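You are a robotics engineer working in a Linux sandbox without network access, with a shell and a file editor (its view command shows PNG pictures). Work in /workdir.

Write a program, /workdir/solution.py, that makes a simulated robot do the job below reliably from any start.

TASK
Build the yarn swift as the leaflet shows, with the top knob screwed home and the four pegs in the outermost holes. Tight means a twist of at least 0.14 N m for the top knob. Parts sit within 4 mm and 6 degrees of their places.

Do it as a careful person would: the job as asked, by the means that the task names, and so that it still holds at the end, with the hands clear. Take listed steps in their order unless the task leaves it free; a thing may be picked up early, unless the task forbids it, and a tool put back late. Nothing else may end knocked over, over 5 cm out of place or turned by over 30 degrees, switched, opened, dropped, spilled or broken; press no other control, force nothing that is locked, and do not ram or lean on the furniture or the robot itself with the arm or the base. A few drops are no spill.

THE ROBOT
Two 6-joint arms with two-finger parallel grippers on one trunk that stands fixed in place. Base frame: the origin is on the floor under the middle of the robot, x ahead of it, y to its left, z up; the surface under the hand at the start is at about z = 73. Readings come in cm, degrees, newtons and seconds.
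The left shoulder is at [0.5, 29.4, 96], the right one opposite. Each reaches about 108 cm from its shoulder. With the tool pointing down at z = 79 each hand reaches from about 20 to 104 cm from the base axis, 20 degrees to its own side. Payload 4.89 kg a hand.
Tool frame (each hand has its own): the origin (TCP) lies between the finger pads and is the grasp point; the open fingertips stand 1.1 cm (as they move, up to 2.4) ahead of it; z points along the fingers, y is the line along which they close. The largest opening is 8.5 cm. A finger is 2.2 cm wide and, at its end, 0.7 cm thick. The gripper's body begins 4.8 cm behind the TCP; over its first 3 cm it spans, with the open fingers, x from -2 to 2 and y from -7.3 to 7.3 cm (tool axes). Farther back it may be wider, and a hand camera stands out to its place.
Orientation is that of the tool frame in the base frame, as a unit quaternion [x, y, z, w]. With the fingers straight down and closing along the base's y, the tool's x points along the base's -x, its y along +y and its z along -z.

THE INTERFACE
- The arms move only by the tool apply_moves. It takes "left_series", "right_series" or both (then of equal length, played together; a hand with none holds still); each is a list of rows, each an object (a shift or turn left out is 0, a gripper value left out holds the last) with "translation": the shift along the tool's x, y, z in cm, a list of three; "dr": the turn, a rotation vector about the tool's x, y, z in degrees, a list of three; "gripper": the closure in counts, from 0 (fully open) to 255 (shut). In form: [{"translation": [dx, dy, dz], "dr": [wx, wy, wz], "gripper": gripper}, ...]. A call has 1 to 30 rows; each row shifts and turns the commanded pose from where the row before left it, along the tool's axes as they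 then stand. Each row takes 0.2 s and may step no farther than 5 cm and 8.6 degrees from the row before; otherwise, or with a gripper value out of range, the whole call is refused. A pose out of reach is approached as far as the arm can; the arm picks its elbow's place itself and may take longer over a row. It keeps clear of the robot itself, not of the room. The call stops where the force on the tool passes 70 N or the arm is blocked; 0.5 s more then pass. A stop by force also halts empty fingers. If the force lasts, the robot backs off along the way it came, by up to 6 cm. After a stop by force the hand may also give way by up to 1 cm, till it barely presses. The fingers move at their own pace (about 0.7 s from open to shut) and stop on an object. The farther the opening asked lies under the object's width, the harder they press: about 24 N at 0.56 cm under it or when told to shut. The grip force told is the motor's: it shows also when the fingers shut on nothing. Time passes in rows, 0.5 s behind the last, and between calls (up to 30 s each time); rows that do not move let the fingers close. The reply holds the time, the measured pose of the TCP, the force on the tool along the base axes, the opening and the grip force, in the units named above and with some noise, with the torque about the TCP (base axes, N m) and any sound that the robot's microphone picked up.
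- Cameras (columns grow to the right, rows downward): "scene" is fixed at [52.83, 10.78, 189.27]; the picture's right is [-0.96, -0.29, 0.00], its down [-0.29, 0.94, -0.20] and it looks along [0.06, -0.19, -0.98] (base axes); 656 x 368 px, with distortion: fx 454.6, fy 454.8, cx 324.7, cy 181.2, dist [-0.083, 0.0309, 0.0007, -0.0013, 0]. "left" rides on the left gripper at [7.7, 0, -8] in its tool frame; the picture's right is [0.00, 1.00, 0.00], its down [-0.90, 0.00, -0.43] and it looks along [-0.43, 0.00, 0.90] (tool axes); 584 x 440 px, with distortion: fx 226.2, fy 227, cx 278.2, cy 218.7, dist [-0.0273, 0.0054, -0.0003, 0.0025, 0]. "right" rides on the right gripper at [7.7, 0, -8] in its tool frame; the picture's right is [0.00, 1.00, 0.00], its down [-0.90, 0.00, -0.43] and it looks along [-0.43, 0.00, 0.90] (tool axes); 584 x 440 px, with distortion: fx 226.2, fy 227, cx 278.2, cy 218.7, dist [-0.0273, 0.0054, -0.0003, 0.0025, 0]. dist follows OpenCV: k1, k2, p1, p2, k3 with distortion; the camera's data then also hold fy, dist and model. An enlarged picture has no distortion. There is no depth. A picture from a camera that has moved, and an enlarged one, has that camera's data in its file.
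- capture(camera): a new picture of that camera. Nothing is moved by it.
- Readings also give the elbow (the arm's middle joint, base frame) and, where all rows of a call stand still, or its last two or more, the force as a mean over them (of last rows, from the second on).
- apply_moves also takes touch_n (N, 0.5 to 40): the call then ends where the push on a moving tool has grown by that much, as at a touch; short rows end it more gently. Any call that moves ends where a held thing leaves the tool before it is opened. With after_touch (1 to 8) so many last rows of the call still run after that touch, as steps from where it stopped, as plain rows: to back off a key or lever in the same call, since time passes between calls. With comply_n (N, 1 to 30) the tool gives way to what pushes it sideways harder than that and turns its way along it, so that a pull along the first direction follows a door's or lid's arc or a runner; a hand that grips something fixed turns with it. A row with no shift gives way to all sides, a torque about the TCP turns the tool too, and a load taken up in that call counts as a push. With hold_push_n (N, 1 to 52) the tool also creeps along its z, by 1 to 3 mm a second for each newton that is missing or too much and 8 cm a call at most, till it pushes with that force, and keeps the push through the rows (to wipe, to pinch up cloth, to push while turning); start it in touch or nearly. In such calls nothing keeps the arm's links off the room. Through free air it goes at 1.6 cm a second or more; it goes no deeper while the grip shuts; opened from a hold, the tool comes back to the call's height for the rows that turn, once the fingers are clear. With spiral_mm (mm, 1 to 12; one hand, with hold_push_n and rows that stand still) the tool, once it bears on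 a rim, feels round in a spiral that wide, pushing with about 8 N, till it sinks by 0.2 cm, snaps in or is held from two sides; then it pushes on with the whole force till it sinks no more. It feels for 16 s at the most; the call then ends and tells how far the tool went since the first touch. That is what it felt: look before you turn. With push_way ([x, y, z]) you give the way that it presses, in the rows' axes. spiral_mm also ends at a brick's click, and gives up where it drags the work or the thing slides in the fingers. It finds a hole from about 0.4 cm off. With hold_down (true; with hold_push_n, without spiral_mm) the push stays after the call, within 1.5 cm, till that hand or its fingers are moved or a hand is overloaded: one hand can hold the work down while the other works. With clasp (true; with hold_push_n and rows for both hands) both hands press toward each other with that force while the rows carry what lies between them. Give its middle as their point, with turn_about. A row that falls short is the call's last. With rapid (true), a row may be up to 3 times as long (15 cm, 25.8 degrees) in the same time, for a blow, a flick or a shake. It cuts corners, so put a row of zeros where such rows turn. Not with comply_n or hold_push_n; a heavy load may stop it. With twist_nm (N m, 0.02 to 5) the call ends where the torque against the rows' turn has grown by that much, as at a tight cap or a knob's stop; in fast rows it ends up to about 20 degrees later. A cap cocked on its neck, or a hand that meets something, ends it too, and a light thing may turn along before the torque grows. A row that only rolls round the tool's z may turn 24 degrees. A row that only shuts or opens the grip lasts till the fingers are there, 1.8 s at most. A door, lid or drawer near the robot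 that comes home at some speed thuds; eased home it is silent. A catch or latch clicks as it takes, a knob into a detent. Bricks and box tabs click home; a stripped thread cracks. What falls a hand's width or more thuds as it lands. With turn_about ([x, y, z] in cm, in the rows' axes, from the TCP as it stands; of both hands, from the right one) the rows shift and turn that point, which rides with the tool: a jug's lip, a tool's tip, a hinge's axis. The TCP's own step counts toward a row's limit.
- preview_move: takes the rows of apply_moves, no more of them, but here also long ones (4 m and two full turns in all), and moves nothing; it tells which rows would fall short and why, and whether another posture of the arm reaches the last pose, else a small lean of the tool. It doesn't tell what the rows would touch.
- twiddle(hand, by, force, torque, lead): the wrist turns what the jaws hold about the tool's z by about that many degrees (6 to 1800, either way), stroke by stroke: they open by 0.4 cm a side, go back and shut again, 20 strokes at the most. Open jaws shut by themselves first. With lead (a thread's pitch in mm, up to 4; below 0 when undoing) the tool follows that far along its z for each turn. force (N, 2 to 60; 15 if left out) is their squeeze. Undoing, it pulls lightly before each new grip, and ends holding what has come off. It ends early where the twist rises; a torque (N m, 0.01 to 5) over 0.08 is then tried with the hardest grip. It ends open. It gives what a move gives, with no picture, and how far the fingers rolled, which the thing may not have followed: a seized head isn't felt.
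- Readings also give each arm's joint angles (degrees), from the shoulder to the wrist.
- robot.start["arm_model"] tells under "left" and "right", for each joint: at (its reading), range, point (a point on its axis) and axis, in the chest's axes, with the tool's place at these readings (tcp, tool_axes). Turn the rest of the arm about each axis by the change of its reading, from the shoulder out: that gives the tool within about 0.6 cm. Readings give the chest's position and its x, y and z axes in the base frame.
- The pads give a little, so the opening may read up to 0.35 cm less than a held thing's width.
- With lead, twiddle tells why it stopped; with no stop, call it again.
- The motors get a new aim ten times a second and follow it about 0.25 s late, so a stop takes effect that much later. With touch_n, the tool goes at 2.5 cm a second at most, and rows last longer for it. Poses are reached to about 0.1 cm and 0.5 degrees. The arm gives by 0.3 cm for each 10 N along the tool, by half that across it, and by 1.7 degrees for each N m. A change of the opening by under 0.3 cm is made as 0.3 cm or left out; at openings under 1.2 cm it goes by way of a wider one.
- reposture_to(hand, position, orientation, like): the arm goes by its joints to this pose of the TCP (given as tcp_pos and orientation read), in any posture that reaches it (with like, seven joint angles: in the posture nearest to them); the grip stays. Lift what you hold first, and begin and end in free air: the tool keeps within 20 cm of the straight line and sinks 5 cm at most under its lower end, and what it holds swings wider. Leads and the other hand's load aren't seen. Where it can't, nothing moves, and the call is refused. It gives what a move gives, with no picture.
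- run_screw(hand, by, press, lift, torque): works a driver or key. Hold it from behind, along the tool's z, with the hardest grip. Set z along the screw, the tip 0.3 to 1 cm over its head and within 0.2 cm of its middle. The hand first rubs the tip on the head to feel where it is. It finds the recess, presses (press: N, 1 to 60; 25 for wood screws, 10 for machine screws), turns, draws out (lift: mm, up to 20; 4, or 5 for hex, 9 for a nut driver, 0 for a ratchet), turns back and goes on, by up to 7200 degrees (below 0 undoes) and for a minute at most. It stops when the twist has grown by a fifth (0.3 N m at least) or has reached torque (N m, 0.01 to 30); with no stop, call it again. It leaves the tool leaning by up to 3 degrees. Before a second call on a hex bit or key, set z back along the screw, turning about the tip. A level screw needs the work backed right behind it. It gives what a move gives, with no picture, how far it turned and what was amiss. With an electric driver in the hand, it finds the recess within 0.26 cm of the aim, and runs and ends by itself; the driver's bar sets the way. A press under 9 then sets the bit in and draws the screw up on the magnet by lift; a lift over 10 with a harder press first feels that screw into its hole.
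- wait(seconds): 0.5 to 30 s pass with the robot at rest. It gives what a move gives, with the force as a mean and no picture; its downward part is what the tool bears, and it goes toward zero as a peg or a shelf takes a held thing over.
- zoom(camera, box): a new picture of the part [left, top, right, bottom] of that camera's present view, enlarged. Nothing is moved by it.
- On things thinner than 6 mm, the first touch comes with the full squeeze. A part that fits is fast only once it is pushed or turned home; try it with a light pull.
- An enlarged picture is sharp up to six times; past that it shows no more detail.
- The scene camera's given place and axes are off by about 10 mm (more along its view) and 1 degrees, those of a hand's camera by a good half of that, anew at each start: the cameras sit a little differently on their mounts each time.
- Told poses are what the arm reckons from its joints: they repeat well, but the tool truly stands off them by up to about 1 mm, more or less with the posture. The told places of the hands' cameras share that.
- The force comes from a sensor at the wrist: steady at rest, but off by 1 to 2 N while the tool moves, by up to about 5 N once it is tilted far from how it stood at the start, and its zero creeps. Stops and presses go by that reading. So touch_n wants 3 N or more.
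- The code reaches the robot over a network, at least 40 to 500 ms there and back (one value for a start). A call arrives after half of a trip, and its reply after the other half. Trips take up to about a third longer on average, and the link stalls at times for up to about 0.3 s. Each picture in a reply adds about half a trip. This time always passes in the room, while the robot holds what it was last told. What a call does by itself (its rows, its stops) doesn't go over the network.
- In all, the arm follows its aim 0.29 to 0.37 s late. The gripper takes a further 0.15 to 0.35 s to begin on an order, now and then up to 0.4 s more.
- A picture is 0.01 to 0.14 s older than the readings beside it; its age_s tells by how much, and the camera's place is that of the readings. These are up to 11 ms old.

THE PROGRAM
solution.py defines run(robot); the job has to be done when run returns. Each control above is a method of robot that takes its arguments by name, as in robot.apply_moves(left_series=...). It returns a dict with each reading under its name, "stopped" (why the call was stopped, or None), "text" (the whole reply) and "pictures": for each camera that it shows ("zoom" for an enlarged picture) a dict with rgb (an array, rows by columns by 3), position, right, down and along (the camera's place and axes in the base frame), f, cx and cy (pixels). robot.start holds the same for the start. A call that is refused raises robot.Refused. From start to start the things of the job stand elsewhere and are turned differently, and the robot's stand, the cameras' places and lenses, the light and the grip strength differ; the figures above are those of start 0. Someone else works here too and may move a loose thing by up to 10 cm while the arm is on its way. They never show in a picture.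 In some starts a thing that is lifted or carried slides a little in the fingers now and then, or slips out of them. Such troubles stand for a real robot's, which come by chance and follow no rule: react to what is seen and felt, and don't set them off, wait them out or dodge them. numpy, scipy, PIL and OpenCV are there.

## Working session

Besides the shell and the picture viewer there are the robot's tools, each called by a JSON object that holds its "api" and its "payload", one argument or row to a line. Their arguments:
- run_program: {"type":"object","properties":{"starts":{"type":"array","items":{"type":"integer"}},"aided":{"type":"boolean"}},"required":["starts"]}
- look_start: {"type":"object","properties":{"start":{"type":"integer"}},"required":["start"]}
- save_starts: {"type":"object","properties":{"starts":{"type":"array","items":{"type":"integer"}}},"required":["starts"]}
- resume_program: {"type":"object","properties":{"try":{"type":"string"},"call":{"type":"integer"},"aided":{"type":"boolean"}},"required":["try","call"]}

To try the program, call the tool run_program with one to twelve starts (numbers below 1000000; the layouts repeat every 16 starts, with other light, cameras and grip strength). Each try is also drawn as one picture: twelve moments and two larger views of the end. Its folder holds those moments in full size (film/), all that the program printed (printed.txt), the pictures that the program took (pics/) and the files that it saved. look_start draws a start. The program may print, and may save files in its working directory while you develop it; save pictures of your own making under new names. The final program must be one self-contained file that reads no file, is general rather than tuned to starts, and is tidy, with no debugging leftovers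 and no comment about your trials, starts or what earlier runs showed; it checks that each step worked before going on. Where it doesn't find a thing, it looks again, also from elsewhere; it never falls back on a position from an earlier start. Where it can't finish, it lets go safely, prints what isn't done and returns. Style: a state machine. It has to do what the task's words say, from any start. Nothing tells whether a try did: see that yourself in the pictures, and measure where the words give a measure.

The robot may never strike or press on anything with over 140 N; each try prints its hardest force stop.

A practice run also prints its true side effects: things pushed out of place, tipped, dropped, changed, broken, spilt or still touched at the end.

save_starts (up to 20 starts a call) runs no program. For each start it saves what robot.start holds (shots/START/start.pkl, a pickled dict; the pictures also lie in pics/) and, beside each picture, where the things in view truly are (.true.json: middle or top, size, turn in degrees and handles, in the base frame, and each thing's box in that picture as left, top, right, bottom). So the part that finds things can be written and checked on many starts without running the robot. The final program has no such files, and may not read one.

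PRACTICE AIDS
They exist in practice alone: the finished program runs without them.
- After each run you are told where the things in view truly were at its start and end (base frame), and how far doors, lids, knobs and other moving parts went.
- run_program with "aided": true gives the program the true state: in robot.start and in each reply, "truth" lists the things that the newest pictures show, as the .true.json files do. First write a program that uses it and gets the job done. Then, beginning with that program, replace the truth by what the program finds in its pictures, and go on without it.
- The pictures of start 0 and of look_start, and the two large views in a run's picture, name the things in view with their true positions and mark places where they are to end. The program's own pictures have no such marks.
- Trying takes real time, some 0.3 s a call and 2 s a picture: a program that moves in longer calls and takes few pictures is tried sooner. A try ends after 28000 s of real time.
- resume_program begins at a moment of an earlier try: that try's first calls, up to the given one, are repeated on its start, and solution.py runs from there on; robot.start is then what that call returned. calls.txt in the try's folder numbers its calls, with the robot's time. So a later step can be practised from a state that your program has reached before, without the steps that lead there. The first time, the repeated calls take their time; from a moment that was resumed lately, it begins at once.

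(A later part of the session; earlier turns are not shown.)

```bash
cd /workdir && dev/mk.sh final && cmp solution.py dev/final.py && wc -l solution.py && grep -n -i "truth\|open(\|pickle\|debug\|trial\|start [0-9]" solution.py; sed -n 1,30p src/a_head.py; cat src/d_hand.py
```

```text
2471 solution.py
"""Builds a yarn swift from its parts, in the order of its leaflet.

Every part is found by fitting the edges of its shape to enlarged pictures, is
measured again in the fingers, and is checked in its place before the next one.
Lengths are in cm, angles in degrees, and poses are 4 x 4 matrices.
"""
from collections import Counter
from contextlib import contextmanager, suppress
from copy import copy
from dataclasses import dataclass, field
from enum import Enum
from functools import cached_property, lru_cache
from itertools import islice, permutations, product

import cv2
import numpy as np
from scipy.spatial import KDTree
from scipy.spatial.transform import Rotation

TABLE = 73.0
UP = np.array([0.0, 0.0, 1.0])


class Setback(Exception):
    """A step went wrong in a way that a new attempt may put right."""


# ---------------------------------------------------------------- geometry

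inv = np.linalg.inv
# ---------------------------------------------------------------- the robot

CAMERA = frame((7.7, 0, -8), np.array([[0, 1, 0], [-0.9022, 0, -0.4313], [-0.4313, 0, 0.9022]]).T)
UPPER_LINK, FORE_LINK, WRIST_OFFSET, WRIST_LINK, TOOL_LINK = 42.5, 39.2, 13.39, 10.0, 24.2
TOOL_BALLS = np.array([(0, 0, -1), (0, 0, -7), (0, 0, -15), (8, 0, -10)], float)
BALL_RADII = np.array([4.0, 7.0, 5.0, 3.0] + [6.0] * 14)
FINGER_PLAY = 1.4


class Link:
    """The robot and its latest readings."""

    def __init__(self, robot):
        self.robot, self.readings = robot, robot.start

    def call(self, control, **arguments):
        try:
            reply = getattr(self.robot, control)(**arguments)
        except self.robot.Refused as refusal:
            raise Setback(f"{control} was refused: {refusal}") from refusal
        if "left_tcp_pos" in reply:
            self.readings = reply
        return reply

    def zoom(self, camera, box=None):
        height, width = self.robot.start["pictures"][camera]["rgb"].shape[:2]
        return self.call("zoom", camera=camera, box=box or [0, 0, width, height])["pictures"]["zoom"]


@dataclass
class Posture:
    """An arm's swing about its base, elbow bend and tool roll, and the balls that cover it.

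    reach is the distance of its wrist from the axis of its base.
    """
    swing: np.ndarray
    bend: np.ndarray
    roll: np.ndarray
    reach: np.ndarray
    balls: np.ndarray

    def possible(self, margin):
        return ((self.bend > 10 + 2 * margin) & (self.bend < 160 - margin)
                & (np.abs(self.roll) < 175 - margin) & (self.reach > 15.5 + margin / 4))


class Hand:
    """One arm with its gripper and camera; hold is the pose of its part in the tool's frame."""

    def __init__(self, link, side):
        self.link, self.side = link, side
        self.inward = 1 if side == "right" else -1
        self.base = np.array(link.readings["chest position"]) + (6, -42 * self.inward, 0)
        self.rest = tool_pose(self.base + (28, -16 * self.inward, 12), 180)
        self.mount, self.calibrated = frame(), False
        self.part = self.hold = None

    def reading(self, name):
        return np.array(self.link.readings[f"{self.side}_{name}"])

    @property
    def pose(self):
        return frame(self.reading("tcp_pos"), Rotation.from_quat(self.reading("orientation")).as_matrix())

    @property
    def opening(self):
        return round(float(self.reading("grip_width")), 1)

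    @property
    def upthrust(self):
        return self.reading("contact_force")[2]

    @property
    def parked(self):
        return gap(self.pose, self.rest) < 3

    def span(self, points):
        return norm((points - self.base)[..., :2], axis=-1)

    def posture(self, poses):
        along, across = poses[:, :3, 2], poses[:, :3, 0]
        wrist = poses[:, :3, 3] - TOOL_LINK * along
        aside = np.arcsin(np.minimum(WRIST_OFFSET / self.span(wrist), 1))
        swing = np.radians(bearing(wrist - self.base)) - self.inward * aside
        out = np.column_stack([np.cos(swing), np.sin(swing), 0 * swing])
        offset = self.inward * WRIST_OFFSET * np.cross(UP, out)
        back = unit(np.cross(np.cross(UP, out), along))
        joint = wrist + WRIST_LINK * back
        reach = joint - offset - self.base
        cosine = ((reach ** 2).sum(1) - UPPER_LINK ** 2 - FORE_LINK ** 2) / (2 * UPPER_LINK * FORE_LINK)
        bend = np.arccos(np.clip(cosine, -1, 1))
        lift = (np.arctan2((reach * out).sum(1), reach[:, 2])
                - np.arctan2(FORE_LINK * np.sin(bend), UPPER_LINK + FORE_LINK * np.cos(bend)))
        elbow = self.base + UPPER_LINK * (np.sin(lift)[:, None] * out + np.cos(lift)[:, None] * UP)
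        roll = np.arctan2((np.cross(back, across) * along).sum(1), (back * across).sum(1))
        balls = [apply(poses, TOOL_BALLS), np.stack([wrist, joint, joint - offset / 2], 1),
                 np.linspace(joint - offset, elbow, 6, axis=1),
                 np.linspace(elbow + offset, self.base + offset, 5, axis=1)]
        return Posture(*np.degrees([swing, bend, roll]), self.span(joint), np.concatenate(balls, 1))

    def path(self, start, end, step=4.0, detour=0.0):
        """Poses along a line, turning the way round that the last joint allows."""
        ends = self.posture(np.array([start, end]))
        angles = tool_angles(start)
        change = tool_angles(end) - angles
        allowed = np.diff(ends.swing - ends.roll)[0]
        change[0] = allowed + wrap(change[0] - allowed)
        length = gap(start, end) + np.pi * detour
        count = int(np.ceil(max(1, length / step, np.abs(change).sum() / 8)))
        share = np.arange(1, count + 1)[:, None] / count
        points = start[:3, 3] + share * (end - start)[:3, 3]
        points += detour * np.sin(np.pi * share) * unit(self.rest[:3, 3] - points) * [1, 1, 0]
        return tool_pose(points, *(angles + share * change).T)

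    def rows(self, path):
        steps = inv(np.array([self.pose, *path[:-1]])) @ path
        return [{"translation": step[:3, 3].tolist(),
                 "dr": Rotation.from_matrix(step[:3, :3]).as_rotvec(degrees=True).tolist()}
                for step in steps]

    def play(self, rows, **options):
        """Runs rows and tells whether a touch ended them; any other stop is a setback."""
        for first in range(0, len(rows), 30):
            series = {f"{self.side}_series": rows[first:first + 30]}
            stopped = self.link.call("apply_moves", **series, **options)["stopped"]
            self.track_part()
            if stopped and not options:
                raise Setback(f"the {self.side} hand was {stopped}")
            if stopped:
                return True
        return False

    def track_part(self):
        """Keeps the held part's pose up to date and notices when it has left the fingers."""
        part = self.part
        if part is None:
            return
        part.pose = self.pose @ self.hold
        if self.opening < part.shape.slim - 0.6:
            self.release()
            part.lose()
            raise Setback(f"the {part.name} slipped out of the fingers")

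    def follow(self, path):
        self.play(self.rows(path) + [{}] * 2)

    def move(self, target, step=2.0):
        self.follow(self.path(self.pose, target, step))

    def settle(self, target):
        """Goes to a pose close by and takes up what is left of the error."""
        self.move(target, 1.0)
        for _ in range(3):
            if gap(self.pose, target) > 0.035:
                self.move(target)

    def feel(self, target, step=0.5, force=5.0):
        """Goes slowly toward a pose and tells whether a touch came first."""
        return self.play(self.rows(self.path(self.pose, target, step)), touch_n=force)

    def reach_down(self, target, to_surface):
        """Lowers the open fingers to a pose and tells whether nothing was in their way.

        With to_surface, they go on until they touch what a thin part lies on.
        """
        if to_surface:
            self.feel(above(target, -0.9), 0.2)
            return self.pose[2, 3] - target[2, 3] < 0.35
        if not self.feel(target):
            self.settle(target)
        elif gap(self.pose, target) > 0.7:
            return False
        else:
            self.rise(0.2)
        return True

    def rise(self, height, step=2.0):
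        self.move(shift(z=height) @ self.pose, step)

    def grip(self, opening):
        self.play([{"gripper": int(np.clip((8.53 - opening) / 0.0335, 0, 255))}, {}, {}])

    def release(self):
        part, self.part = self.part, None
        self.grip(part.shape.width + FINGER_PLAY)

    def let_go(self):
        self.release()
        self.move(above(self.pose, 4.0), 1.0)

    def heft(self):
        """The upthrust while the tool is lifted a little."""
        start = self.pose
        self.rise(0.8, 0.4)
        upthrust = self.upthrust
        self.move(start, 0.4)
        return upthrust

    def close_on(self, shape, weigh=False):
        """Shuts the fingers and tells whether they hold the shape; if not, they open again.

        With weigh, they also open if they have caught something heavy along with it.
        """
        opening, unloaded = self.opening, self.upthrust
        with suppress(Setback):
            self.grip(0)
        fits = shape.slim - 0.5 < self.opening < shape.width + 0.3
        if fits and not (weigh and self.heft() < unloaded - 2.3):
            return True
        self.grip(opening)
        return False

    def solids(self):
        return [(shape, self.pose) for shape in gripper(self.opening)]

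    def box_around(self, point, half):
        """The part of the camera's picture that reaches half cm above and below a point."""
        lens = self.link.robot.start["pictures"][self.side]
        size = np.array(lens["rgb"].shape[1::-1])
        local = apply(inv(self.pose @ CAMERA @ self.mount), point)
        scale = lens["f"] / max(local[2], 1.0)
        extent = size * np.clip(2 * half * scale / size[1], 1 / 6, 1)
        corner = np.clip((lens["cx"], lens["cy"]) + scale * local[:2] - extent / 2, 0, size - extent)
        return [int(value) for value in (*corner, *(corner + extent))]
```

{"api": "run_program", "payload": {
  "starts": [224,225,226,227,228,229,230,231,232,233,234,235]
}}

```text
start 224: the program ran to its end; ended at 1696 s after 840 calls; force stops 0; side effects: none; picture: runs/058_start224/film.png
truly, at the start (base frame, cm): swift foot middle [74.1, -0.8, 76.8], turned -100.0 degrees; cross foot middle [45.8, -23.4, 74.9], turned -43.0 degrees; spacer middle [43.7, -30.2, 74.9], turned 37.0 degrees; brass washer middle [40.7, -25.9, 74.9], turned -133.0 degrees; swift arm middle [94.2, 11.3, 75.5], turned -48.0 degrees; swift arm middle [99.2, 15.7, 75.5], turned -48.0 degrees; yarn peg middle [29.3, -22.8, 79.7], turned -133.0 degrees; yarn peg middle [33.7, -26.9, 79.7], turned -133.0 degrees; yarn peg middle [38.1, -31.0, 79.7], turned -133.0 degrees; yarn peg middle [42.5, -35.1, 79.7], turned -133.0 degrees; top knob middle [51.2, -40.5, 75.2], turned 48.0 degrees; leaflet middle [84.2, -35.9, 86.3], turned -139.0 degrees; parts board middle [41.8, -27.6, 74.3], turned -133.0 degrees
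truly, at the end (base frame, cm): swift foot middle [72.0, 3.2, 76.8], turned -105.0 degrees; cross foot middle [72.1, 3.2, 74.1], turned -16.0 degrees; spacer middle [72.1, 3.2, 76.3], turned 70.0 degrees; brass washer middle [72.1, 3.2, 77.6], turned -156.0 degrees; swift arm middle [72.0, 3.2, 78.7], turned -57.0 degrees; swift arm middle [71.9, 3.2, 78.7], turned 33.0 degrees; yarn peg middle [61.4, 19.7, 83.7], turned -131.0 degrees; yarn peg middle [55.5, -7.3, 83.7], turned -132.0 degrees; yarn peg middle [82.4, -13.2, 83.7], turned -130.0 degrees; yarn peg middle [88.3, 13.8, 83.7], turned -132.0 degrees; top knob middle [72.0, 3.2, 81.1], turned 53.0 degrees
The foot stands ready.
The cross foot is on.
Setback in pick: the fingers missed the spacer.
Setback in pick: the spacer is not where it was.
The spacer is on.
The washer is on.
The lower arm is on.
Setback in place: the upper arm did not go home.
The upper arm is on.
The knob is on.
The knob is tight.
The peg in the lower arm is on.
The peg in the lower arm is on.
Both pegs of the lower arm are home.
The peg in the upper arm is on.
The peg in the upper arm is on.
Both pegs of the upper arm are home.
The yarn swift is built.

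start 225: the program ran to its end; ended at 2052 s after 827 calls; force stops 0; side effects: none; picture: runs/058_start225/film.png
truly, at the start (base frame, cm): swift foot middle [73.2, 18.2, 76.8], turned -14.0 degrees; cross foot middle [69.5, -16.2, 74.9], turned 0.0 degrees; spacer middle [52.9, -18.4, 74.7], turned -20.0 degrees; brass washer middle [67.5, -21.5, 74.9], turned -90.0 degrees; swift arm middle [70.1, 38.3, 75.5], turned 1.0 degrees; swift arm middle [75.0, 46.8, 75.5], turned 0.0 degrees; yarn peg middle [57.0, -27.0, 79.7], turned -90.0 degrees; yarn peg middle [63.0, -27.0, 79.7], turned -90.0 degrees; yarn peg middle [69.0, -27.0, 79.7], turned -90.0 degrees; yarn peg middle [75.0, -27.0, 79.7], turned -90.0 degrees; top knob middle [85.4, -26.7, 75.2], turned 46.0 degrees; parts board middle [69.5, -22.0, 74.3], turned -90.0 degrees
truly, at the end (base frame, cm): swift foot middle [69.4, 14.1, 76.8], turned -15.0 degrees; cross foot middle [69.4, 14.1, 74.1], turned -104.0 degrees; spacer middle [69.4, 14.1, 76.3], turned -61.0 degrees; brass washer middle [69.4, 14.2, 77.6], turned 8.0 degrees; swift arm middle [69.4, 14.1, 78.7], turned 31.0 degrees; swift arm middle [69.4, 14.2, 78.7], turned -59.0 degrees; yarn peg middle [59.2, 30.8, 83.7], turned -88.0 degrees; yarn peg middle [86.1, 24.3, 83.7], turned -89.0 degrees; yarn peg middle [52.8, 4.0, 83.8], turned -90.0 degrees; yarn peg middle [79.6, -2.5, 83.7], turned -88.0 degrees; top knob middle [69.4, 14.1, 81.1], turned 54.0 degrees
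The foot stands ready.
The cross foot is on.
The spacer is on.
The washer is on.
The lower arm is on.
The upper arm is on.
The knob is on.
The knob is tight.
The peg in the lower arm is on.
The peg in the lower arm is on.
Both pegs of the lower arm are home.
The peg in the upper arm is on.
The peg in the upper arm is on.
Both pegs of the upper arm are home.
The yarn swift is built.

start 226: the program ran to its end; ended at 2878 s after 1394 calls; force stops 0; side effects: none; picture: runs/058_start226/film.png
truly, at the start (base frame, cm): swift foot middle [75.5, 18.3, 76.8], turned 155.0 degrees; cross foot middle [48.4, -6.0, 74.9], turned -43.0 degrees; spacer middle [36.2, -3.0, 74.9], turned -133.0 degrees; brass washer middle [43.3, -8.6, 74.9], turned -133.0 degrees; swift arm middle [89.9, 30.8, 75.5], turned -62.0 degrees; swift arm middle [95.7, 33.9, 75.5], turned -62.0 degrees; yarn peg middle [31.9, -5.5, 79.7], turned -133.0 degrees; yarn peg middle [36.3, -9.6, 79.7], turned -133.0 degrees; yarn peg middle [40.7, -13.6, 79.7], turned -133.0 degrees; yarn peg middle [45.1, -17.7, 79.7], turned -133.0 degrees; top knob middle [53.1, -26.2, 74.9], turned -156.0 degrees; leaflet middle [83.0, -21.0, 86.3], turned -123.0 degrees; parts board middle [44.4, -10.3, 74.3], turned -133.0 degrees; parts board middle [92.8, 32.3, 73.8], turned -152.0 degrees
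truly, at the end (base frame, cm): swift foot middle [69.7, 10.5, 76.8], turned 157.0 degrees; cross foot middle [69.7, 10.5, 74.1], turned -113.0 degrees; spacer middle [69.7, 10.5, 76.3], turned -109.0 degrees; brass washer middle [69.7, 10.5, 77.6], turned -120.0 degrees; swift arm middle [69.7, 10.6, 78.7], turned 23.0 degrees; swift arm middle [69.7, 10.6, 78.7], turned -67.0 degrees; yarn peg middle [77.4, -7.2, 83.7], turned -126.0 degrees; yarn peg middle [87.5, 18.4, 83.8], turned -95.0 degrees; yarn peg middle [51.8, 2.9, 83.8], turned -106.0 degrees; yarn peg middle [62.0, 28.5, 83.7], turned 95.0 degrees; top knob middle [69.7, 10.5, 81.1], turned -134.0 degrees
The foot stands ready.
The cross foot is on.
The spacer is on.
The washer is on.
The lower arm is on.
Setback in place: the upper arm slipped out of the fingers.
The upper arm is on.
The knob is on.
The knob is tight.
The peg in the lower arm is on.
The peg in the lower arm is on.
Setback in press: a peg is not home.
Both pegs of the lower arm are home.
Setback in place: the peg in the upper arm slipped out of the fingers.
Setback in place: the upper arm is not where it was.
Setback in place: the upper arm is not where it was.
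Setback in place: the upper arm is not where it was.
Setback in place: the upper arm is not where it was.
Setback in place: the upper arm is not where it was.
Setback in search: the lower arm is not where it was.
Setback in place: the upper arm is not where it was.
Setback in search: the lower arm is not where it was.
Setback in place: the upper arm is not where it was.
Setback in search: the lower arm is not where it was.
Setback in site: the foot is not where it was.
The foot stands ready.
The peg in the upper arm is on.
Setback in place: the peg in the upper arm did not go home.
The peg in the upper arm is on.
Setback in press: a peg is not home.
Setback in press: a peg is not home.
Both pegs of the upper arm are home.
The yarn swift is built.

start 227: the program ran to its end; ended at 1650 s after 865 calls; force stops 0; side effects: none; picture: runs/058_start227/film.png
truly, at the start (base frame, cm): swift foot middle [69.7, 14.3, 76.8], turned -34.0 degrees; cross foot middle [50.1, -6.2, 74.9], turned -45.0 degrees; spacer middle [38.1, -2.6, 74.9], turned -135.0 degrees; brass washer middle [44.9, -8.5, 74.9], turned -135.0 degrees; swift arm middle [87.8, 30.4, 75.0], turned -67.0 degrees; swift arm middle [96.6, 35.7, 75.5], turned -53.0 degrees; yarn peg middle [33.6, -4.9, 79.7], turned -135.0 degrees; yarn peg middle [37.8, -9.1, 79.7], turned -135.0 degrees; yarn peg middle [42.0, -13.4, 79.7], turned -135.0 degrees; yarn peg middle [46.3, -17.7, 79.7], turned -135.0 degrees; top knob middle [52.1, -18.6, 75.2], turned 67.0 degrees; leaflet middle [86.1, -13.1, 86.3], turned -134.0 degrees; parts board middle [46.0, -10.3, 74.3], turned -135.0 degrees; parts board middle [93.9, 33.7, 73.8], turned -143.0 degrees
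truly, at the end (base frame, cm): swift foot middle [67.6, 16.3, 76.8], turned -39.0 degrees; cross foot middle [67.7, 16.3, 74.1], turned -129.0 degrees; spacer middle [67.6, 16.3, 76.3], turned -23.0 degrees; swift arm middle [67.6, 16.3, 78.7], turned 6.0 degrees; swift arm middle [67.6, 16.3, 78.7], turned -84.0 degrees; yarn peg middle [87.0, 18.4, 83.7], turned -129.0 degrees; yarn peg middle [48.2, 14.2, 83.7], turned -128.0 degrees; yarn peg middle [65.7, 35.7, 83.7], turned -130.0 degrees; yarn peg middle [69.6, -3.1, 83.7], turned -130.0 degrees; top knob middle [67.6, 16.3, 81.1], turned 81.0 degrees
The foot stands ready.
The cross foot is on.
The spacer is on.
The washer is on.
The lower arm is on.
The upper arm is on.
The knob is on.
The knob is tight.
The peg in the lower arm is on.
The peg in the lower arm is on.
Setback in press: the right hand fell short.
Both pegs of the lower arm are home.
The peg in the upper arm is on.
The peg in the upper arm is on.
Both pegs of the upper arm are home.
The yarn swift is built.

start 228: the program ran to its end; ended at 2944 s after 1083 calls; force stops 0; side effects: none; picture: runs/058_start228/film.png
truly, at the start (base frame, cm): swift foot middle [61.9, -4.8, 76.8], turned 47.0 degrees; cross foot middle [48.3, -14.6, 74.9], turned -45.0 degrees; spacer middle [36.3, -11.1, 74.9], turned -135.0 degrees; brass washer middle [43.1, -17.0, 74.9], turned -135.0 degrees; swift arm middle [94.5, 24.2, 75.5], turned -38.0 degrees; swift arm middle [98.6, 29.4, 75.5], turned -38.0 degrees; yarn peg middle [31.8, -13.4, 79.7], turned -135.0 degrees; yarn peg middle [36.1, -17.7, 79.7], turned -135.0 degrees; yarn peg middle [40.3, -21.9, 79.7], turned -135.0 degrees; yarn peg middle [44.5, -26.2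, 79.7], turned -135.0 degrees; top knob middle [50.5, -34.6, 75.2], turned 170.0 degrees; leaflet middle [86.4, -24.3, 86.3], turned -139.0 degrees; parts board middle [44.2, -18.7, 74.3], turned -135.0 degrees
truly, at the end (base frame, cm): swift foot middle [70.4, 6.2, 76.8], turned 39.0 degrees; cross foot middle [70.4, 6.2, 74.1], turned 130.0 degrees; spacer middle [70.4, 6.2, 76.3], turned 173.0 degrees; brass washer middle [70.4, 6.3, 77.6], turned -104.0 degrees; swift arm middle [70.4, 6.2, 78.7], turned -95.0 degrees; swift arm middle [70.4, 6.2, 78.7], turned 175.0 degrees; yarn peg middle [89.9, 4.4, 83.7], turned -125.0 degrees; yarn peg middle [72.1, 25.6, 83.7], turned -140.0 degrees; yarn peg middle [68.7, -13.2, 83.7], turned -140.0 degrees; yarn peg middle [51.0, 8.0, 83.7], turned -140.0 degrees; top knob middle [70.4, 6.2, 81.1], turned 173.0 degrees
The foot stands ready.
Setback in place: the foot is not where it was.
Setback in search: the foot was not found.
Setback in search: the foot was not found.
The foot stands ready.
The cross foot is on.
The spacer is on.
The washer is on.
The lower arm is on.
The upper arm is on.
The knob is on.
The knob is tight.
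The peg in the lower arm is on.
The peg in the lower arm is on.
Both pegs of the lower arm are home.
The peg in the upper arm is on.
The peg in the upper arm is on.
Both pegs of the upper arm are home.
The yarn swift is built.

start 229: the program ran to its end; ended at 1718 s after 815 calls; force stops 0; side effects: none; picture: runs/058_start229/film.png
truly, at the start (base frame, cm): swift foot middle [67.4, 5.3, 76.8], turned -68.0 degrees; cross foot middle [50.5, -5.6, 74.9], turned -51.0 degrees; spacer middle [38.4, 6.2, 74.6], turned -175.0 degrees; brass washer middle [45.2, -7.4, 74.9], turned -141.0 degrees; swift arm middle [88.5, 30.8, 75.5], turned -59.0 degrees; swift arm middle [94.2, 34.3, 75.5], turned -59.0 degrees; yarn peg middle [34.3, -2.7, 79.7], turned -141.0 degrees; yarn peg middle [38.1, -7.4, 79.7], turned -141.0 degrees; yarn peg middle [41.8, -12.0, 79.7], turned -141.0 degrees; yarn peg middle [45.6, -16.7, 79.7], turned -141.0 degrees; top knob middle [49.3, -22.2, 75.2], turned 166.0 degrees; leaflet middle [87.2, -13.9, 86.3], turned -128.0 degrees; parts board middle [46.0, -9.2, 74.3], turned -141.0 degrees
truly, at the end (base frame, cm): swift foot middle [61.5, 11.4, 76.8], turned -59.0 degrees; cross foot middle [61.5, 11.4, 74.1], turned 31.0 degrees; spacer middle [61.5, 11.4, 76.3], turned -173.0 degrees; brass washer middle [61.5, 11.4, 77.6], turned 173.0 degrees; swift arm middle [61.5, 11.4, 78.7], turned -15.0 degrees; swift arm middle [61.4, 11.4, 78.7], turned -105.0 degrees; yarn peg middle [66.4, 30.2, 83.7], turned -144.0 degrees; yarn peg middle [42.6, 16.3, 83.7], turned -144.0 degrees; yarn peg middle [80.3, 6.5, 83.7], turned -139.0 degrees; yarn peg middle [56.5, -7.5, 83.7], turned -140.0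 degrees; top knob middle [61.5, 11.4, 81.1], turned 172.0 degrees
The foot stands ready.
The cross foot is on.
The spacer is on.
The washer is on.
The lower arm is on.
The upper arm is on.
The knob is on.
The knob is tight.
The peg in the lower arm is on.
The peg in the lower arm is on.
Both pegs of the lower arm are home.
The peg in the upper arm is on.
The peg in the upper arm is on.
Both pegs of the upper arm are home.
The yarn swift is built.

start 230: the program ran to its end; ended at 1611 s after 771 calls; force stops 0; side effects: none; picture: runs/058_start230/film.png
truly, at the start (base frame, cm): swift foot middle [71.6, 2.5, 76.8], turned 66.0 degrees; cross foot middle [51.8, -11.1, 74.9], turned -45.0 degrees; spacer middle [39.8, -7.6, 74.9], turned -135.0 degrees; brass washer middle [46.7, -13.4, 74.9], turned -135.0 degrees; swift arm middle [92.2, 28.2, 75.5], turned -52.0 degrees; swift arm middle [97.4, 32.2, 75.5], turned -52.0 degrees; yarn peg middle [35.4, -9.9, 79.7], turned -135.0 degrees; yarn peg middle [39.6, -14.1, 79.7], turned -135.0 degrees; yarn peg middle [43.8, -18.4, 79.7], turned -135.0 degrees; yarn peg middle [48.1, -22.6, 79.7], turned -135.0 degrees; top knob middle [55.5, -31.8, 74.9], turned 25.0 degrees; leaflet middle [88.8, -16.6, 86.3], turned -129.0 degrees; parts board middle [47.7, -15.2, 74.3], turned -135.0 degrees; parts board middle [94.8, 30.2, 73.8], turned -142.0 degrees
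truly, at the end (base frame, cm): swift foot middle [65.7, 6.5, 76.8], turned 51.0 degrees; cross foot middle [65.7, 6.5, 74.1], turned -38.0 degrees; spacer middle [65.7, 6.5, 76.3], turned -148.0 degrees; brass washer middle [65.7, 6.5, 77.6], turned -136.0 degrees; swift arm middle [65.6, 6.5, 78.7], turned -83.0 degrees; swift arm middle [65.6, 6.5, 78.7], turned -173.0 degrees; yarn peg middle [46.3, 4.2, 83.7], turned -129.0 degrees; yarn peg middle [85.0, 8.9, 83.7], turned 127.0 degrees; yarn peg middle [63.3, 25.9, 83.7], turned -128.0 degrees; yarn peg middle [67.9, -12.8, 83.7], turned -129.0 degrees; top knob middle [65.7, 6.5, 81.1], turned 36.0 degrees
The foot stands ready.
The cross foot is on.
The spacer is on.
The washer is on.
The lower arm is on.
The upper arm is on.
The knob is on.
The knob is tight.
The peg in the lower arm is on.
The peg in the lower arm is on.
Both pegs of the lower arm are home.
The peg in the upper arm is on.
The peg in the upper arm is on.
Both pegs of the upper arm are home.
The yarn swift is built.

start 231: the program ran to its end; ended at 1708 s after 872 calls; force stops 0; side effects: none; picture: runs/058_start231/film.png
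truly, at the start (base frame, cm): swift foot middle [71.7, -7.1, 76.8], turned -57.0 degrees; cross foot middle [46.9, -31.1, 74.9], turned -39.0 degrees; spacer middle [32.0, -25.7, 74.9], turned -35.0 degrees; brass washer middle [42.0, -34.0, 74.9], turned -129.0 degrees; swift arm middle [88.4, 6.0, 75.5], turned -35.0 degrees; swift arm middle [92.2, 11.4, 75.5], turned -35.0 degrees; yarn peg middle [30.4, -31.7, 79.7], turned -129.0 degrees; yarn peg middle [35.0, -35.5, 79.7], turned -129.0 degrees; yarn peg middle [39.7, -39.2, 79.7], turned -129.0 degrees; yarn peg middle [44.4, -43.0, 79.7], turned -129.0 degrees; top knob middle [50.1, -47.8, 75.2], turned -73.0 degrees; parts board middle [43.2, -35.6, 74.3], turned -129.0 degrees; parts board middle [90.3, 8.7, 73.8], turned -125.0 degrees
truly, at the end (base frame, cm): swift foot middle [71.6, -4.9, 76.8], turned -52.0 degrees; cross foot middle [71.6, -4.9, 74.1], turned 38.0 degrees; spacer middle [71.5, -4.9, 76.3], turned -24.0 degrees; brass washer middle [71.6, -4.9, 77.6], turned -134.0 degrees; swift arm middle [71.5, -4.9, 78.7], turned -7.0 degrees; swift arm middle [71.5, -4.9, 78.7], turned -97.0 degrees; yarn peg middle [73.9, 14.4, 83.7], turned 132.0 degrees; yarn peg middle [90.8, -7.2, 83.7], turned -62.0 degrees; yarn peg middle [52.2, -2.6, 83.8], turned -147.0 degrees; yarn peg middle [69.1, -24.3, 83.7], turned -136.0 degrees; top knob middle [71.5, -4.9, 81.1], turned -74.0 degrees; parts board middle [43.2, -35.6, 74.3], turned -129.0 degrees
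The foot stands ready.
The cross foot is on.
The spacer is on.
The washer is on.
The lower arm is on.
The upper arm is on.
The knob is on.
The knob is tight.
The peg in the lower arm is on.
The peg in the lower arm is on.
Both pegs of the lower arm are home.
The peg in the upper arm is on.
The peg in the upper arm is on.
Both pegs of the upper arm are home.
The yarn swift is built.

start 232: the program ran to its end; ended at 1806 s after 872 calls; force stops 0; side effects: none; picture: runs/058_start232/film.png
truly, at the start (base frame, cm): swift foot middle [75.3, -1.8, 76.8], turned -152.0 degrees; cross foot middle [48.3, -21.7, 74.9], turned -45.0 degrees; spacer middle [33.6, -28.7, 74.6], turned 139.0 degrees; brass washer middle [43.1, -24.0, 74.9], turned -135.0 degrees; swift arm middle [96.1, 15.8, 75.5], turned -30.0 degrees; swift arm middle [99.4, 21.5, 75.5], turned -30.0 degrees; yarn peg middle [31.8, -20.5, 79.7], turned -135.0 degrees; yarn peg middle [36.1, -24.7, 79.7], turned -135.0 degrees; yarn peg middle [40.3, -29.0, 79.7], turned -135.0 degrees; yarn peg middle [44.5, -33.2, 79.7], turned -135.0 degrees; top knob middle [54.9, -41.1, 74.8], turned 29.0 degrees; parts board middle [44.2, -25.8, 74.3], turned -135.0 degrees; leaflet middle [81.7, -29.8, 86.3], turned -140.0 degrees
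truly, at the end (base frame, cm): swift foot middle [69.7, 2.5, 76.8], turned -142.0 degrees; cross foot middle [69.7, 2.5, 74.1], turned -52.0 degrees; spacer middle [69.7, 2.5, 76.3], turned 147.0 degrees; brass washer middle [69.6, 2.5, 77.6], turned -150.0 degrees; swift arm middle [69.6, 2.6, 78.7], turned -97.0 degrees; swift arm middle [69.6, 2.6, 78.7], turned -6.0 degrees; yarn peg middle [71.9, 22.0, 83.7], turned -140.0 degrees; yarn peg middle [50.3, 4.8, 83.7], turned -142.0 degrees; yarn peg middle [67.4, -16.8, 83.7], turned -127.0 degrees; yarn peg middle [89.0, 0.5, 83.7], turned -127.0 degrees; top knob middle [69.7, 2.5, 81.1], turned -22.0 degrees
The foot stands ready.
The cross foot is on.
The spacer is on.
The washer is on.
The lower arm is on.
The upper arm is on.
The knob is on.
The knob is tight.
The peg in the lower arm is on.
The peg in the lower arm is on.
Both pegs of the lower arm are home.
The peg in the upper arm is on.
The peg in the upper arm is on.
Both pegs of the upper arm are home.
The yarn swift is built.

start 233: the program ran to its end; ended at 1839 s after 858 calls; force stops 0; side effects: none; picture: runs/058_start233/film.png
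truly, at the start (base frame, cm): swift foot middle [58.9, 5.0, 76.8], turned 66.0 degrees; cross foot middle [57.6, -20.9, 74.9], turned -178.0 degrees; spacer middle [39.6, -20.8, 74.9], turned -72.0 degrees; brass washer middle [53.3, -26.7, 74.9], turned -91.0 degrees; swift arm middle [65.9, 39.2, 75.5], turned 10.0 degrees; swift arm middle [64.8, 45.7, 75.5], turned 10.0 degrees; yarn peg middle [42.7, -32.0, 79.7], turned -91.0 degrees; yarn peg middle [48.7, -32.1, 79.7], turned -91.0 degrees; yarn peg middle [54.7, -32.2, 79.7], turned -91.0 degrees; yarn peg middle [60.7, -32.3, 79.7], turned -91.0 degrees; top knob middle [60.5, -27.9, 75.2], turned 168.0 degrees; leaflet middle [90.8, 6.9, 86.3], turned -86.0 degrees; parts board middle [55.3, -27.2, 74.3], turned -91.0 degrees; parts board middle [65.3, 42.5, 73.8], turned -80.0 degrees
truly, at the end (base frame, cm): swift foot middle [55.0, 5.0, 76.8], turned 77.0 degrees; cross foot middle [55.0, 5.0, 74.1], turned 167.0 degrees; spacer middle [55.0, 4.9, 76.3], turned -70.0 degrees; brass washer middle [55.0, 4.9, 77.6], turned -22.0 degrees; swift arm middle [54.9, 5.0, 78.7], turned -60.0 degrees; swift arm middle [54.9, 4.9, 78.7], turned 31.0 degrees; yarn peg middle [71.7, 14.8, 83.7], turned -92.0 degrees; yarn peg middle [64.8, -11.8, 83.7], turned -87.0 degrees; yarn peg middle [45.1, 21.8, 83.7], turned -95.0 degrees; yarn peg middle [38.2, -5.0, 83.7], turned -93.0 degrees; top knob middle [54.9, 5.0, 81.1], turned 171.0 degrees
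The foot stands ready.
The cross foot is on.
The spacer is on.
The washer is on.
The lower arm is on.
The upper arm is on.
Setback in pick: the knob is not where it was.
The knob is on.
The knob is tight.
The peg in the lower arm is on.
The peg in the lower arm is on.
Both pegs of the lower arm are home.
The peg in the upper arm is on.
The peg in the upper arm is on.
Both pegs of the upper arm are home.
The yarn swift is built.

start 234: the program ran to its end; ended at 1549 s after 809 calls; force stops 0; side effects: none; picture: runs/058_start234/film.png
truly, at the start (base frame, cm): swift foot middle [58.4, -5.3, 76.8], turned 92.0 degrees; cross foot middle [44.7, -16.7, 74.9], turned -51.0 degrees; spacer middle [34.3, -14.3, 74.9], turned 41.0 degrees; brass washer middle [39.3, -18.5, 74.9], turned -141.0 degrees; swift arm middle [84.5, 17.2, 75.5], turned -31.0 degrees; swift arm middle [89.8, 20.7, 75.5], turned -32.0 degrees; yarn peg middle [28.4, -13.8, 79.7], turned -141.0 degrees; yarn peg middle [32.2, -18.5, 79.7], turned -141.0 degrees; yarn peg middle [35.9, -23.1, 79.7], turned -141.0 degrees; yarn peg middle [39.7, -27.8, 79.7], turned -141.0 degrees; top knob middle [43.4, -24.3, 75.2], turned 143.0 degrees; leaflet middle [81.5, -29.8, 86.3], turned -125.0 degrees; parts board middle [40.2, -20.4, 74.3], turned -141.0 degrees
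truly, at the end (base frame, cm): swift foot middle [56.3, -1.2, 76.8], turned 81.0 degrees; cross foot middle [56.3, -1.2, 74.1], turned -9.0 degrees; spacer middle [56.3, -1.2, 76.3], turned 46.0 degrees; brass washer middle [56.3, -1.2, 77.6], turned -136.0 degrees; swift arm middle [56.3, -1.3, 78.7], turned -54.0 degrees; swift arm middle [56.2, -1.3, 78.7], turned 36.0 degrees; yarn peg middle [72.1, 10.1, 83.7], turned -136.0 degrees; yarn peg middle [67.7, -17.1, 83.7], turned -135.0 degrees; yarn peg middle [44.9, 14.6, 83.7], turned -136.0 degrees; yarn peg middle [40.4, -12.6, 83.7], turned -135.0 degrees; top knob middle [56.3, -1.2, 81.1], turned 154.0 degrees
The foot stands ready.
The cross foot is on.
The spacer is on.
The washer is on.
The lower arm is on.
The upper arm is on.
The knob is on.
The knob is tight.
The peg in the lower arm is on.
The peg in the lower arm is on.
Both pegs of the lower arm are home.
The peg in the upper arm is on.
The peg in the upper arm is on.
Both pegs of the upper arm are home.
The yarn swift is built.

start 235: the program ran to its end; ended at 1639 s after 854 calls; force stops 0; side effects: none; picture: runs/058_start235/film.png
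truly, at the start (base frame, cm): swift foot middle [63.9, -9.7, 76.8], turned 1.0 degrees; cross foot middle [51.8, -21.4, 74.9], turned 139.0 degrees; spacer middle [51.2, -30.0, 74.9], turned -57.0 degrees; brass washer middle [45.3, -23.4, 74.9], turned -137.0 degrees; swift arm middle [95.0, 17.4, 75.5], turned -62.0 degrees; swift arm middle [100.9, 20.5, 75.5], turned -62.0 degrees; yarn peg middle [34.1, -19.4, 79.7], turned -137.0 degrees; yarn peg middle [38.2, -23.8, 79.7], turned -137.0 degrees; yarn peg middle [42.3, -28.2, 79.7], turned -137.0 degrees; yarn peg middle [46.4, -32.6, 79.7], turned -137.0 degrees; top knob middle [55.2, -36.5, 75.2], turned 89.0 degrees; parts board middle [46.3, -25.2, 74.3], turned -137.0 degrees; leaflet middle [81.5, -32.9, 86.3], turned -130.0 degrees
truly, at the end (base frame, cm): swift foot middle [59.9, -3.9, 76.8], turned -24.0 degrees; cross foot middle [59.9, -3.9, 74.1], turned 67.0 degrees; spacer middle [59.9, -3.8, 76.3], turned -66.0 degrees; brass washer middle [60.0, -3.9, 77.6], turned -137.0 degrees; swift arm middle [59.9, -3.8, 78.7], turned 21.0 degrees; swift arm middle [59.9, -3.8, 78.7], turned -69.0 degrees; yarn peg middle [52.8, 14.4, 83.7], turned -134.0 degrees; yarn peg middle [41.7, -10.9, 83.7], turned -132.0 degrees; yarn peg middle [78.1, 3.2, 83.7], turned -132.0 degrees; yarn peg middle [67.0, -22.0, 83.7], turned -128.0 degrees; top knob middle [59.9, -3.9, 81.1], turned 102.0 degrees
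The foot stands ready.
Setback in pick: the cross foot slipped out of the fingers.
The cross foot is on.
The spacer is on.
The washer is on.
The lower arm is on.
The upper arm is on.
The knob is on.
The knob is tight.
The peg in the lower arm is on.
The peg in the lower arm is on.
Both pegs of the lower arm are home.
The peg in the upper arm is on.
The peg in the upper arm is on.
Both pegs of the upper arm are home.
The yarn swift is built.
```

```bash
cd /workdir && cp -r src dev/src_058 && ls runs/058_start227 runs/058_start227/film; for d in runs/058_*; do grep twiddle $d/calls.txt | tail -1 | cut -c1-200; done; cat dev/pm.py; ls runs/058_start228/pics | wc -l; ls runs/058_start227/pics | tail -2
```

```text
runs/058_start227:
calls.txt
film
film.png
pics
printed.txt
solution.py

runs/058_start227/film:
00_0s.png
01_54s.png
02_108s.png
03_171s.png
04_260s.png
05_362s.png
06_564s.png
07_805s.png
08_1068s.png
09_1248s.png
10_1462s.png
11_1650s.png
495 1147.2 s twiddle
473 1320.3 s twiddle
501 1201.5 s twiddle
438 989.8 s twiddle
729 2374.3 s twiddle
436 1050.5 s twiddle
435 1052.5 s twiddle
478 1092.7 s twiddle
497 1185.1 s twiddle
489 1195.1 s twiddle
444 1003.5 s twiddle
479 1071.2 s twiddle
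import sys,glob,cv2,numpy as np
run,cols,w=sys.argv[1],int(sys.argv[2]),int(sys.argv[3])
fs={int(f.split('/')[-1].split('_')[0]):f for f in glob.glob(f'/workdir/runs/{run}/pics/*.png')}
ims=[]
for a in sys.argv[4:]:
    ks=[k for k in sorted(fs) if int(a.split('-')[0])<=k<=int(a.split('-')[1])] if '-' in a else [min(fs,key=lambda k:abs(k-int(a)))]
    for k in ks:
        im=cv2.resize(cv2.imread(fs[k]),(w,w*3//4),interpolation=cv2.INTER_AREA); cv2.putText(im,str(k),(3,14),0,.5,(0,255,255),1); ims.append(im)
while len(ims)%cols: ims.append(0*ims[0])
cv2.imwrite('/workdir/dev/m.png',np.vstack([np.hstack(ims[i:i+cols]) for i in range(0,len(ims),cols)]))
808
921_zoom.json
921_zoom.png
```

View /workdir/runs/058_start227/film.png

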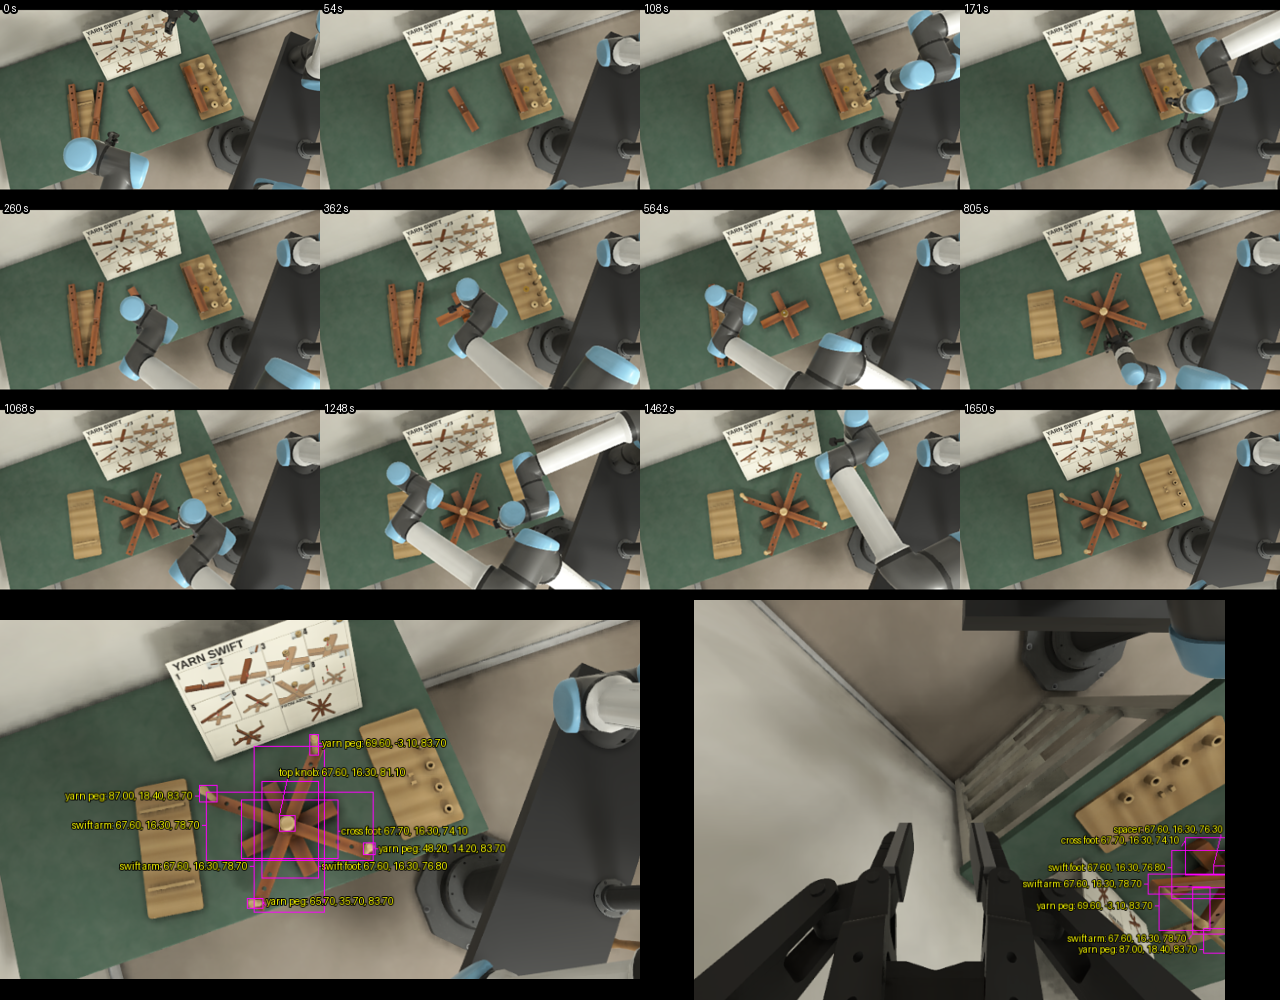

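```bash
cd /workdir && awk '{ if ($2-p>25) print p, $0; p=$2 }' runs/058_start228/calls.txt | head -30 | tr '\n' ';'; echo; ls runs/058_start228/pics/*.png | sed 's/.*\///; s/_.*//' | sort -n | sed -n 65,135p | tr '\n' ' '; python dev/pm.py 058_start228 6 260 165-235
```

```text
386.6 167 423.4 s apply_moves;439.1 178 475.7 s apply_moves;486.5 184 520.7 s apply_moves;531.4 190 568.0 s apply_moves;578.2 196 608.2 s apply_moves;612.4 200 645.8 s apply_moves;658.5 207 691.7 s apply_moves;713.2 219 746.0 s apply_moves;801.7 241 833.1 s apply_moves;852.0 251 878.2 s apply_moves;882.4 255 914.8 s apply_moves;934.5 265 968.9 s apply_moves;981.7 272 1012.5 s apply_moves;1016.4 276 1053.2 s apply_moves;1070.9 287 1105.1 s apply_moves;1125.3 297 1160.7 s apply_moves;1171.1 303 1207.9 s apply_moves;1219.8 310 1246.2 s apply_moves;1258.9 318 1292.3 s apply_moves;1301.1 324 1327.3 s apply_moves;1340.7 332 1373.1 s apply_moves;1419.5 350 1450.3 s apply_moves;1469.8 360 1497.7 s apply_moves;1509.9 368 1542.3 s apply_moves;1562.2 378 1597.0 s apply_moves;2105.2 677 2147.8 s twiddle;2235.8 727 2291.2 s twiddle;2291.2 728 2347.1 s twiddle;2347.1 729 2374.3 s twiddle;
191 192 194 196 198 202 203 204 206 208 210 213 215 217 220 222 224 227 229 231 234 236 239 241 244 247 249 251 253 255 257 260 262 264 266 268 270 272 275 277 279 281 284 286 288 290 292 295 297 299 301 304 306 308 310 312 316 318 320 324 325 326 328 330 332 334 337 339 341 343 345 
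```

View /workdir/dev/m.png

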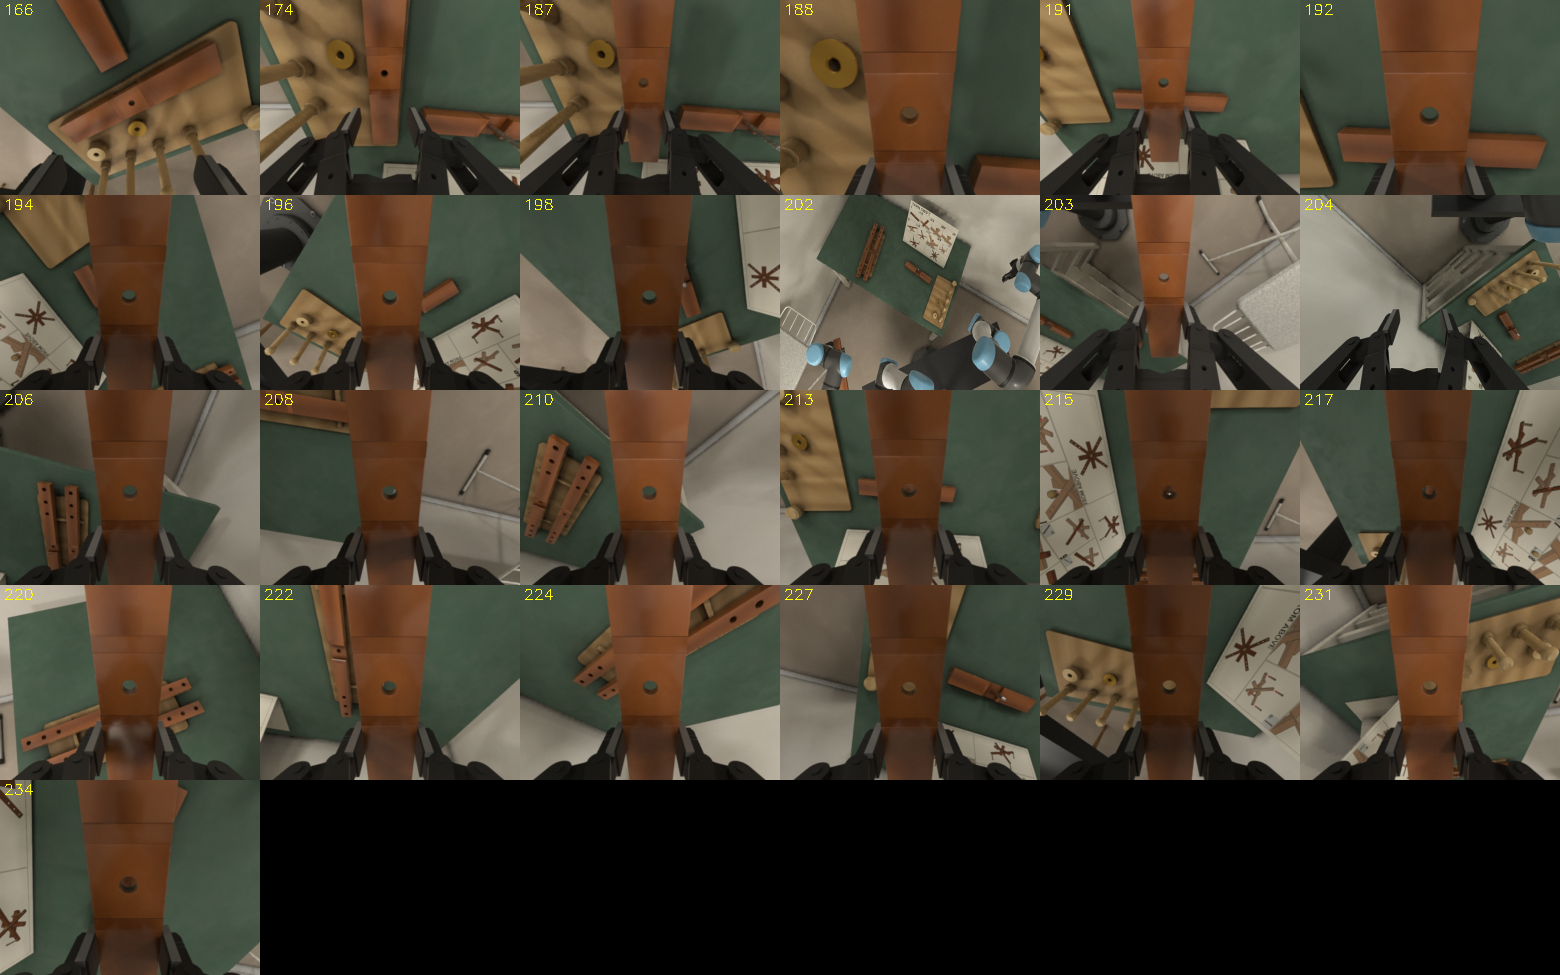

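```bash
cd /workdir && ls runs/058_start226/pics/*.png | sed 's/.*\///; s/_.*//' | sort -n | awk '$1>850 && $1<1130' | tr '\n' ' '; python dev/pm.py 058_start226 6 260 905-985
```

```text
854 856 858 860 862 864 866 868 870 880 890 891 894 895 896 898 899 900 901 902 903 905 906 907 910 911 912 914 916 920 921 922 924 927 931 932 933 934 935 936 938 939 940 942 943 944 947 948 949 951 953 957 958 959 961 963 967 968 969 971 973 976 978 982 983 984 986 988 990 992 996 997 998 1000 1002 1004 1006 1009 1011 1013 1016 1018 1020 1023 1025 1027 1029 1035 1037 1039 1041 1043 1045 1053 1066 1067 1070 1071 1072 1073 1074 1075 1077 1078 1079 1081 1082 1083 1086 1087 1088 1094 1095 1097 1098 1101 1103 1108 1115 1116 1118 1119 1120 1121 1123 1124 1127 1128 
```

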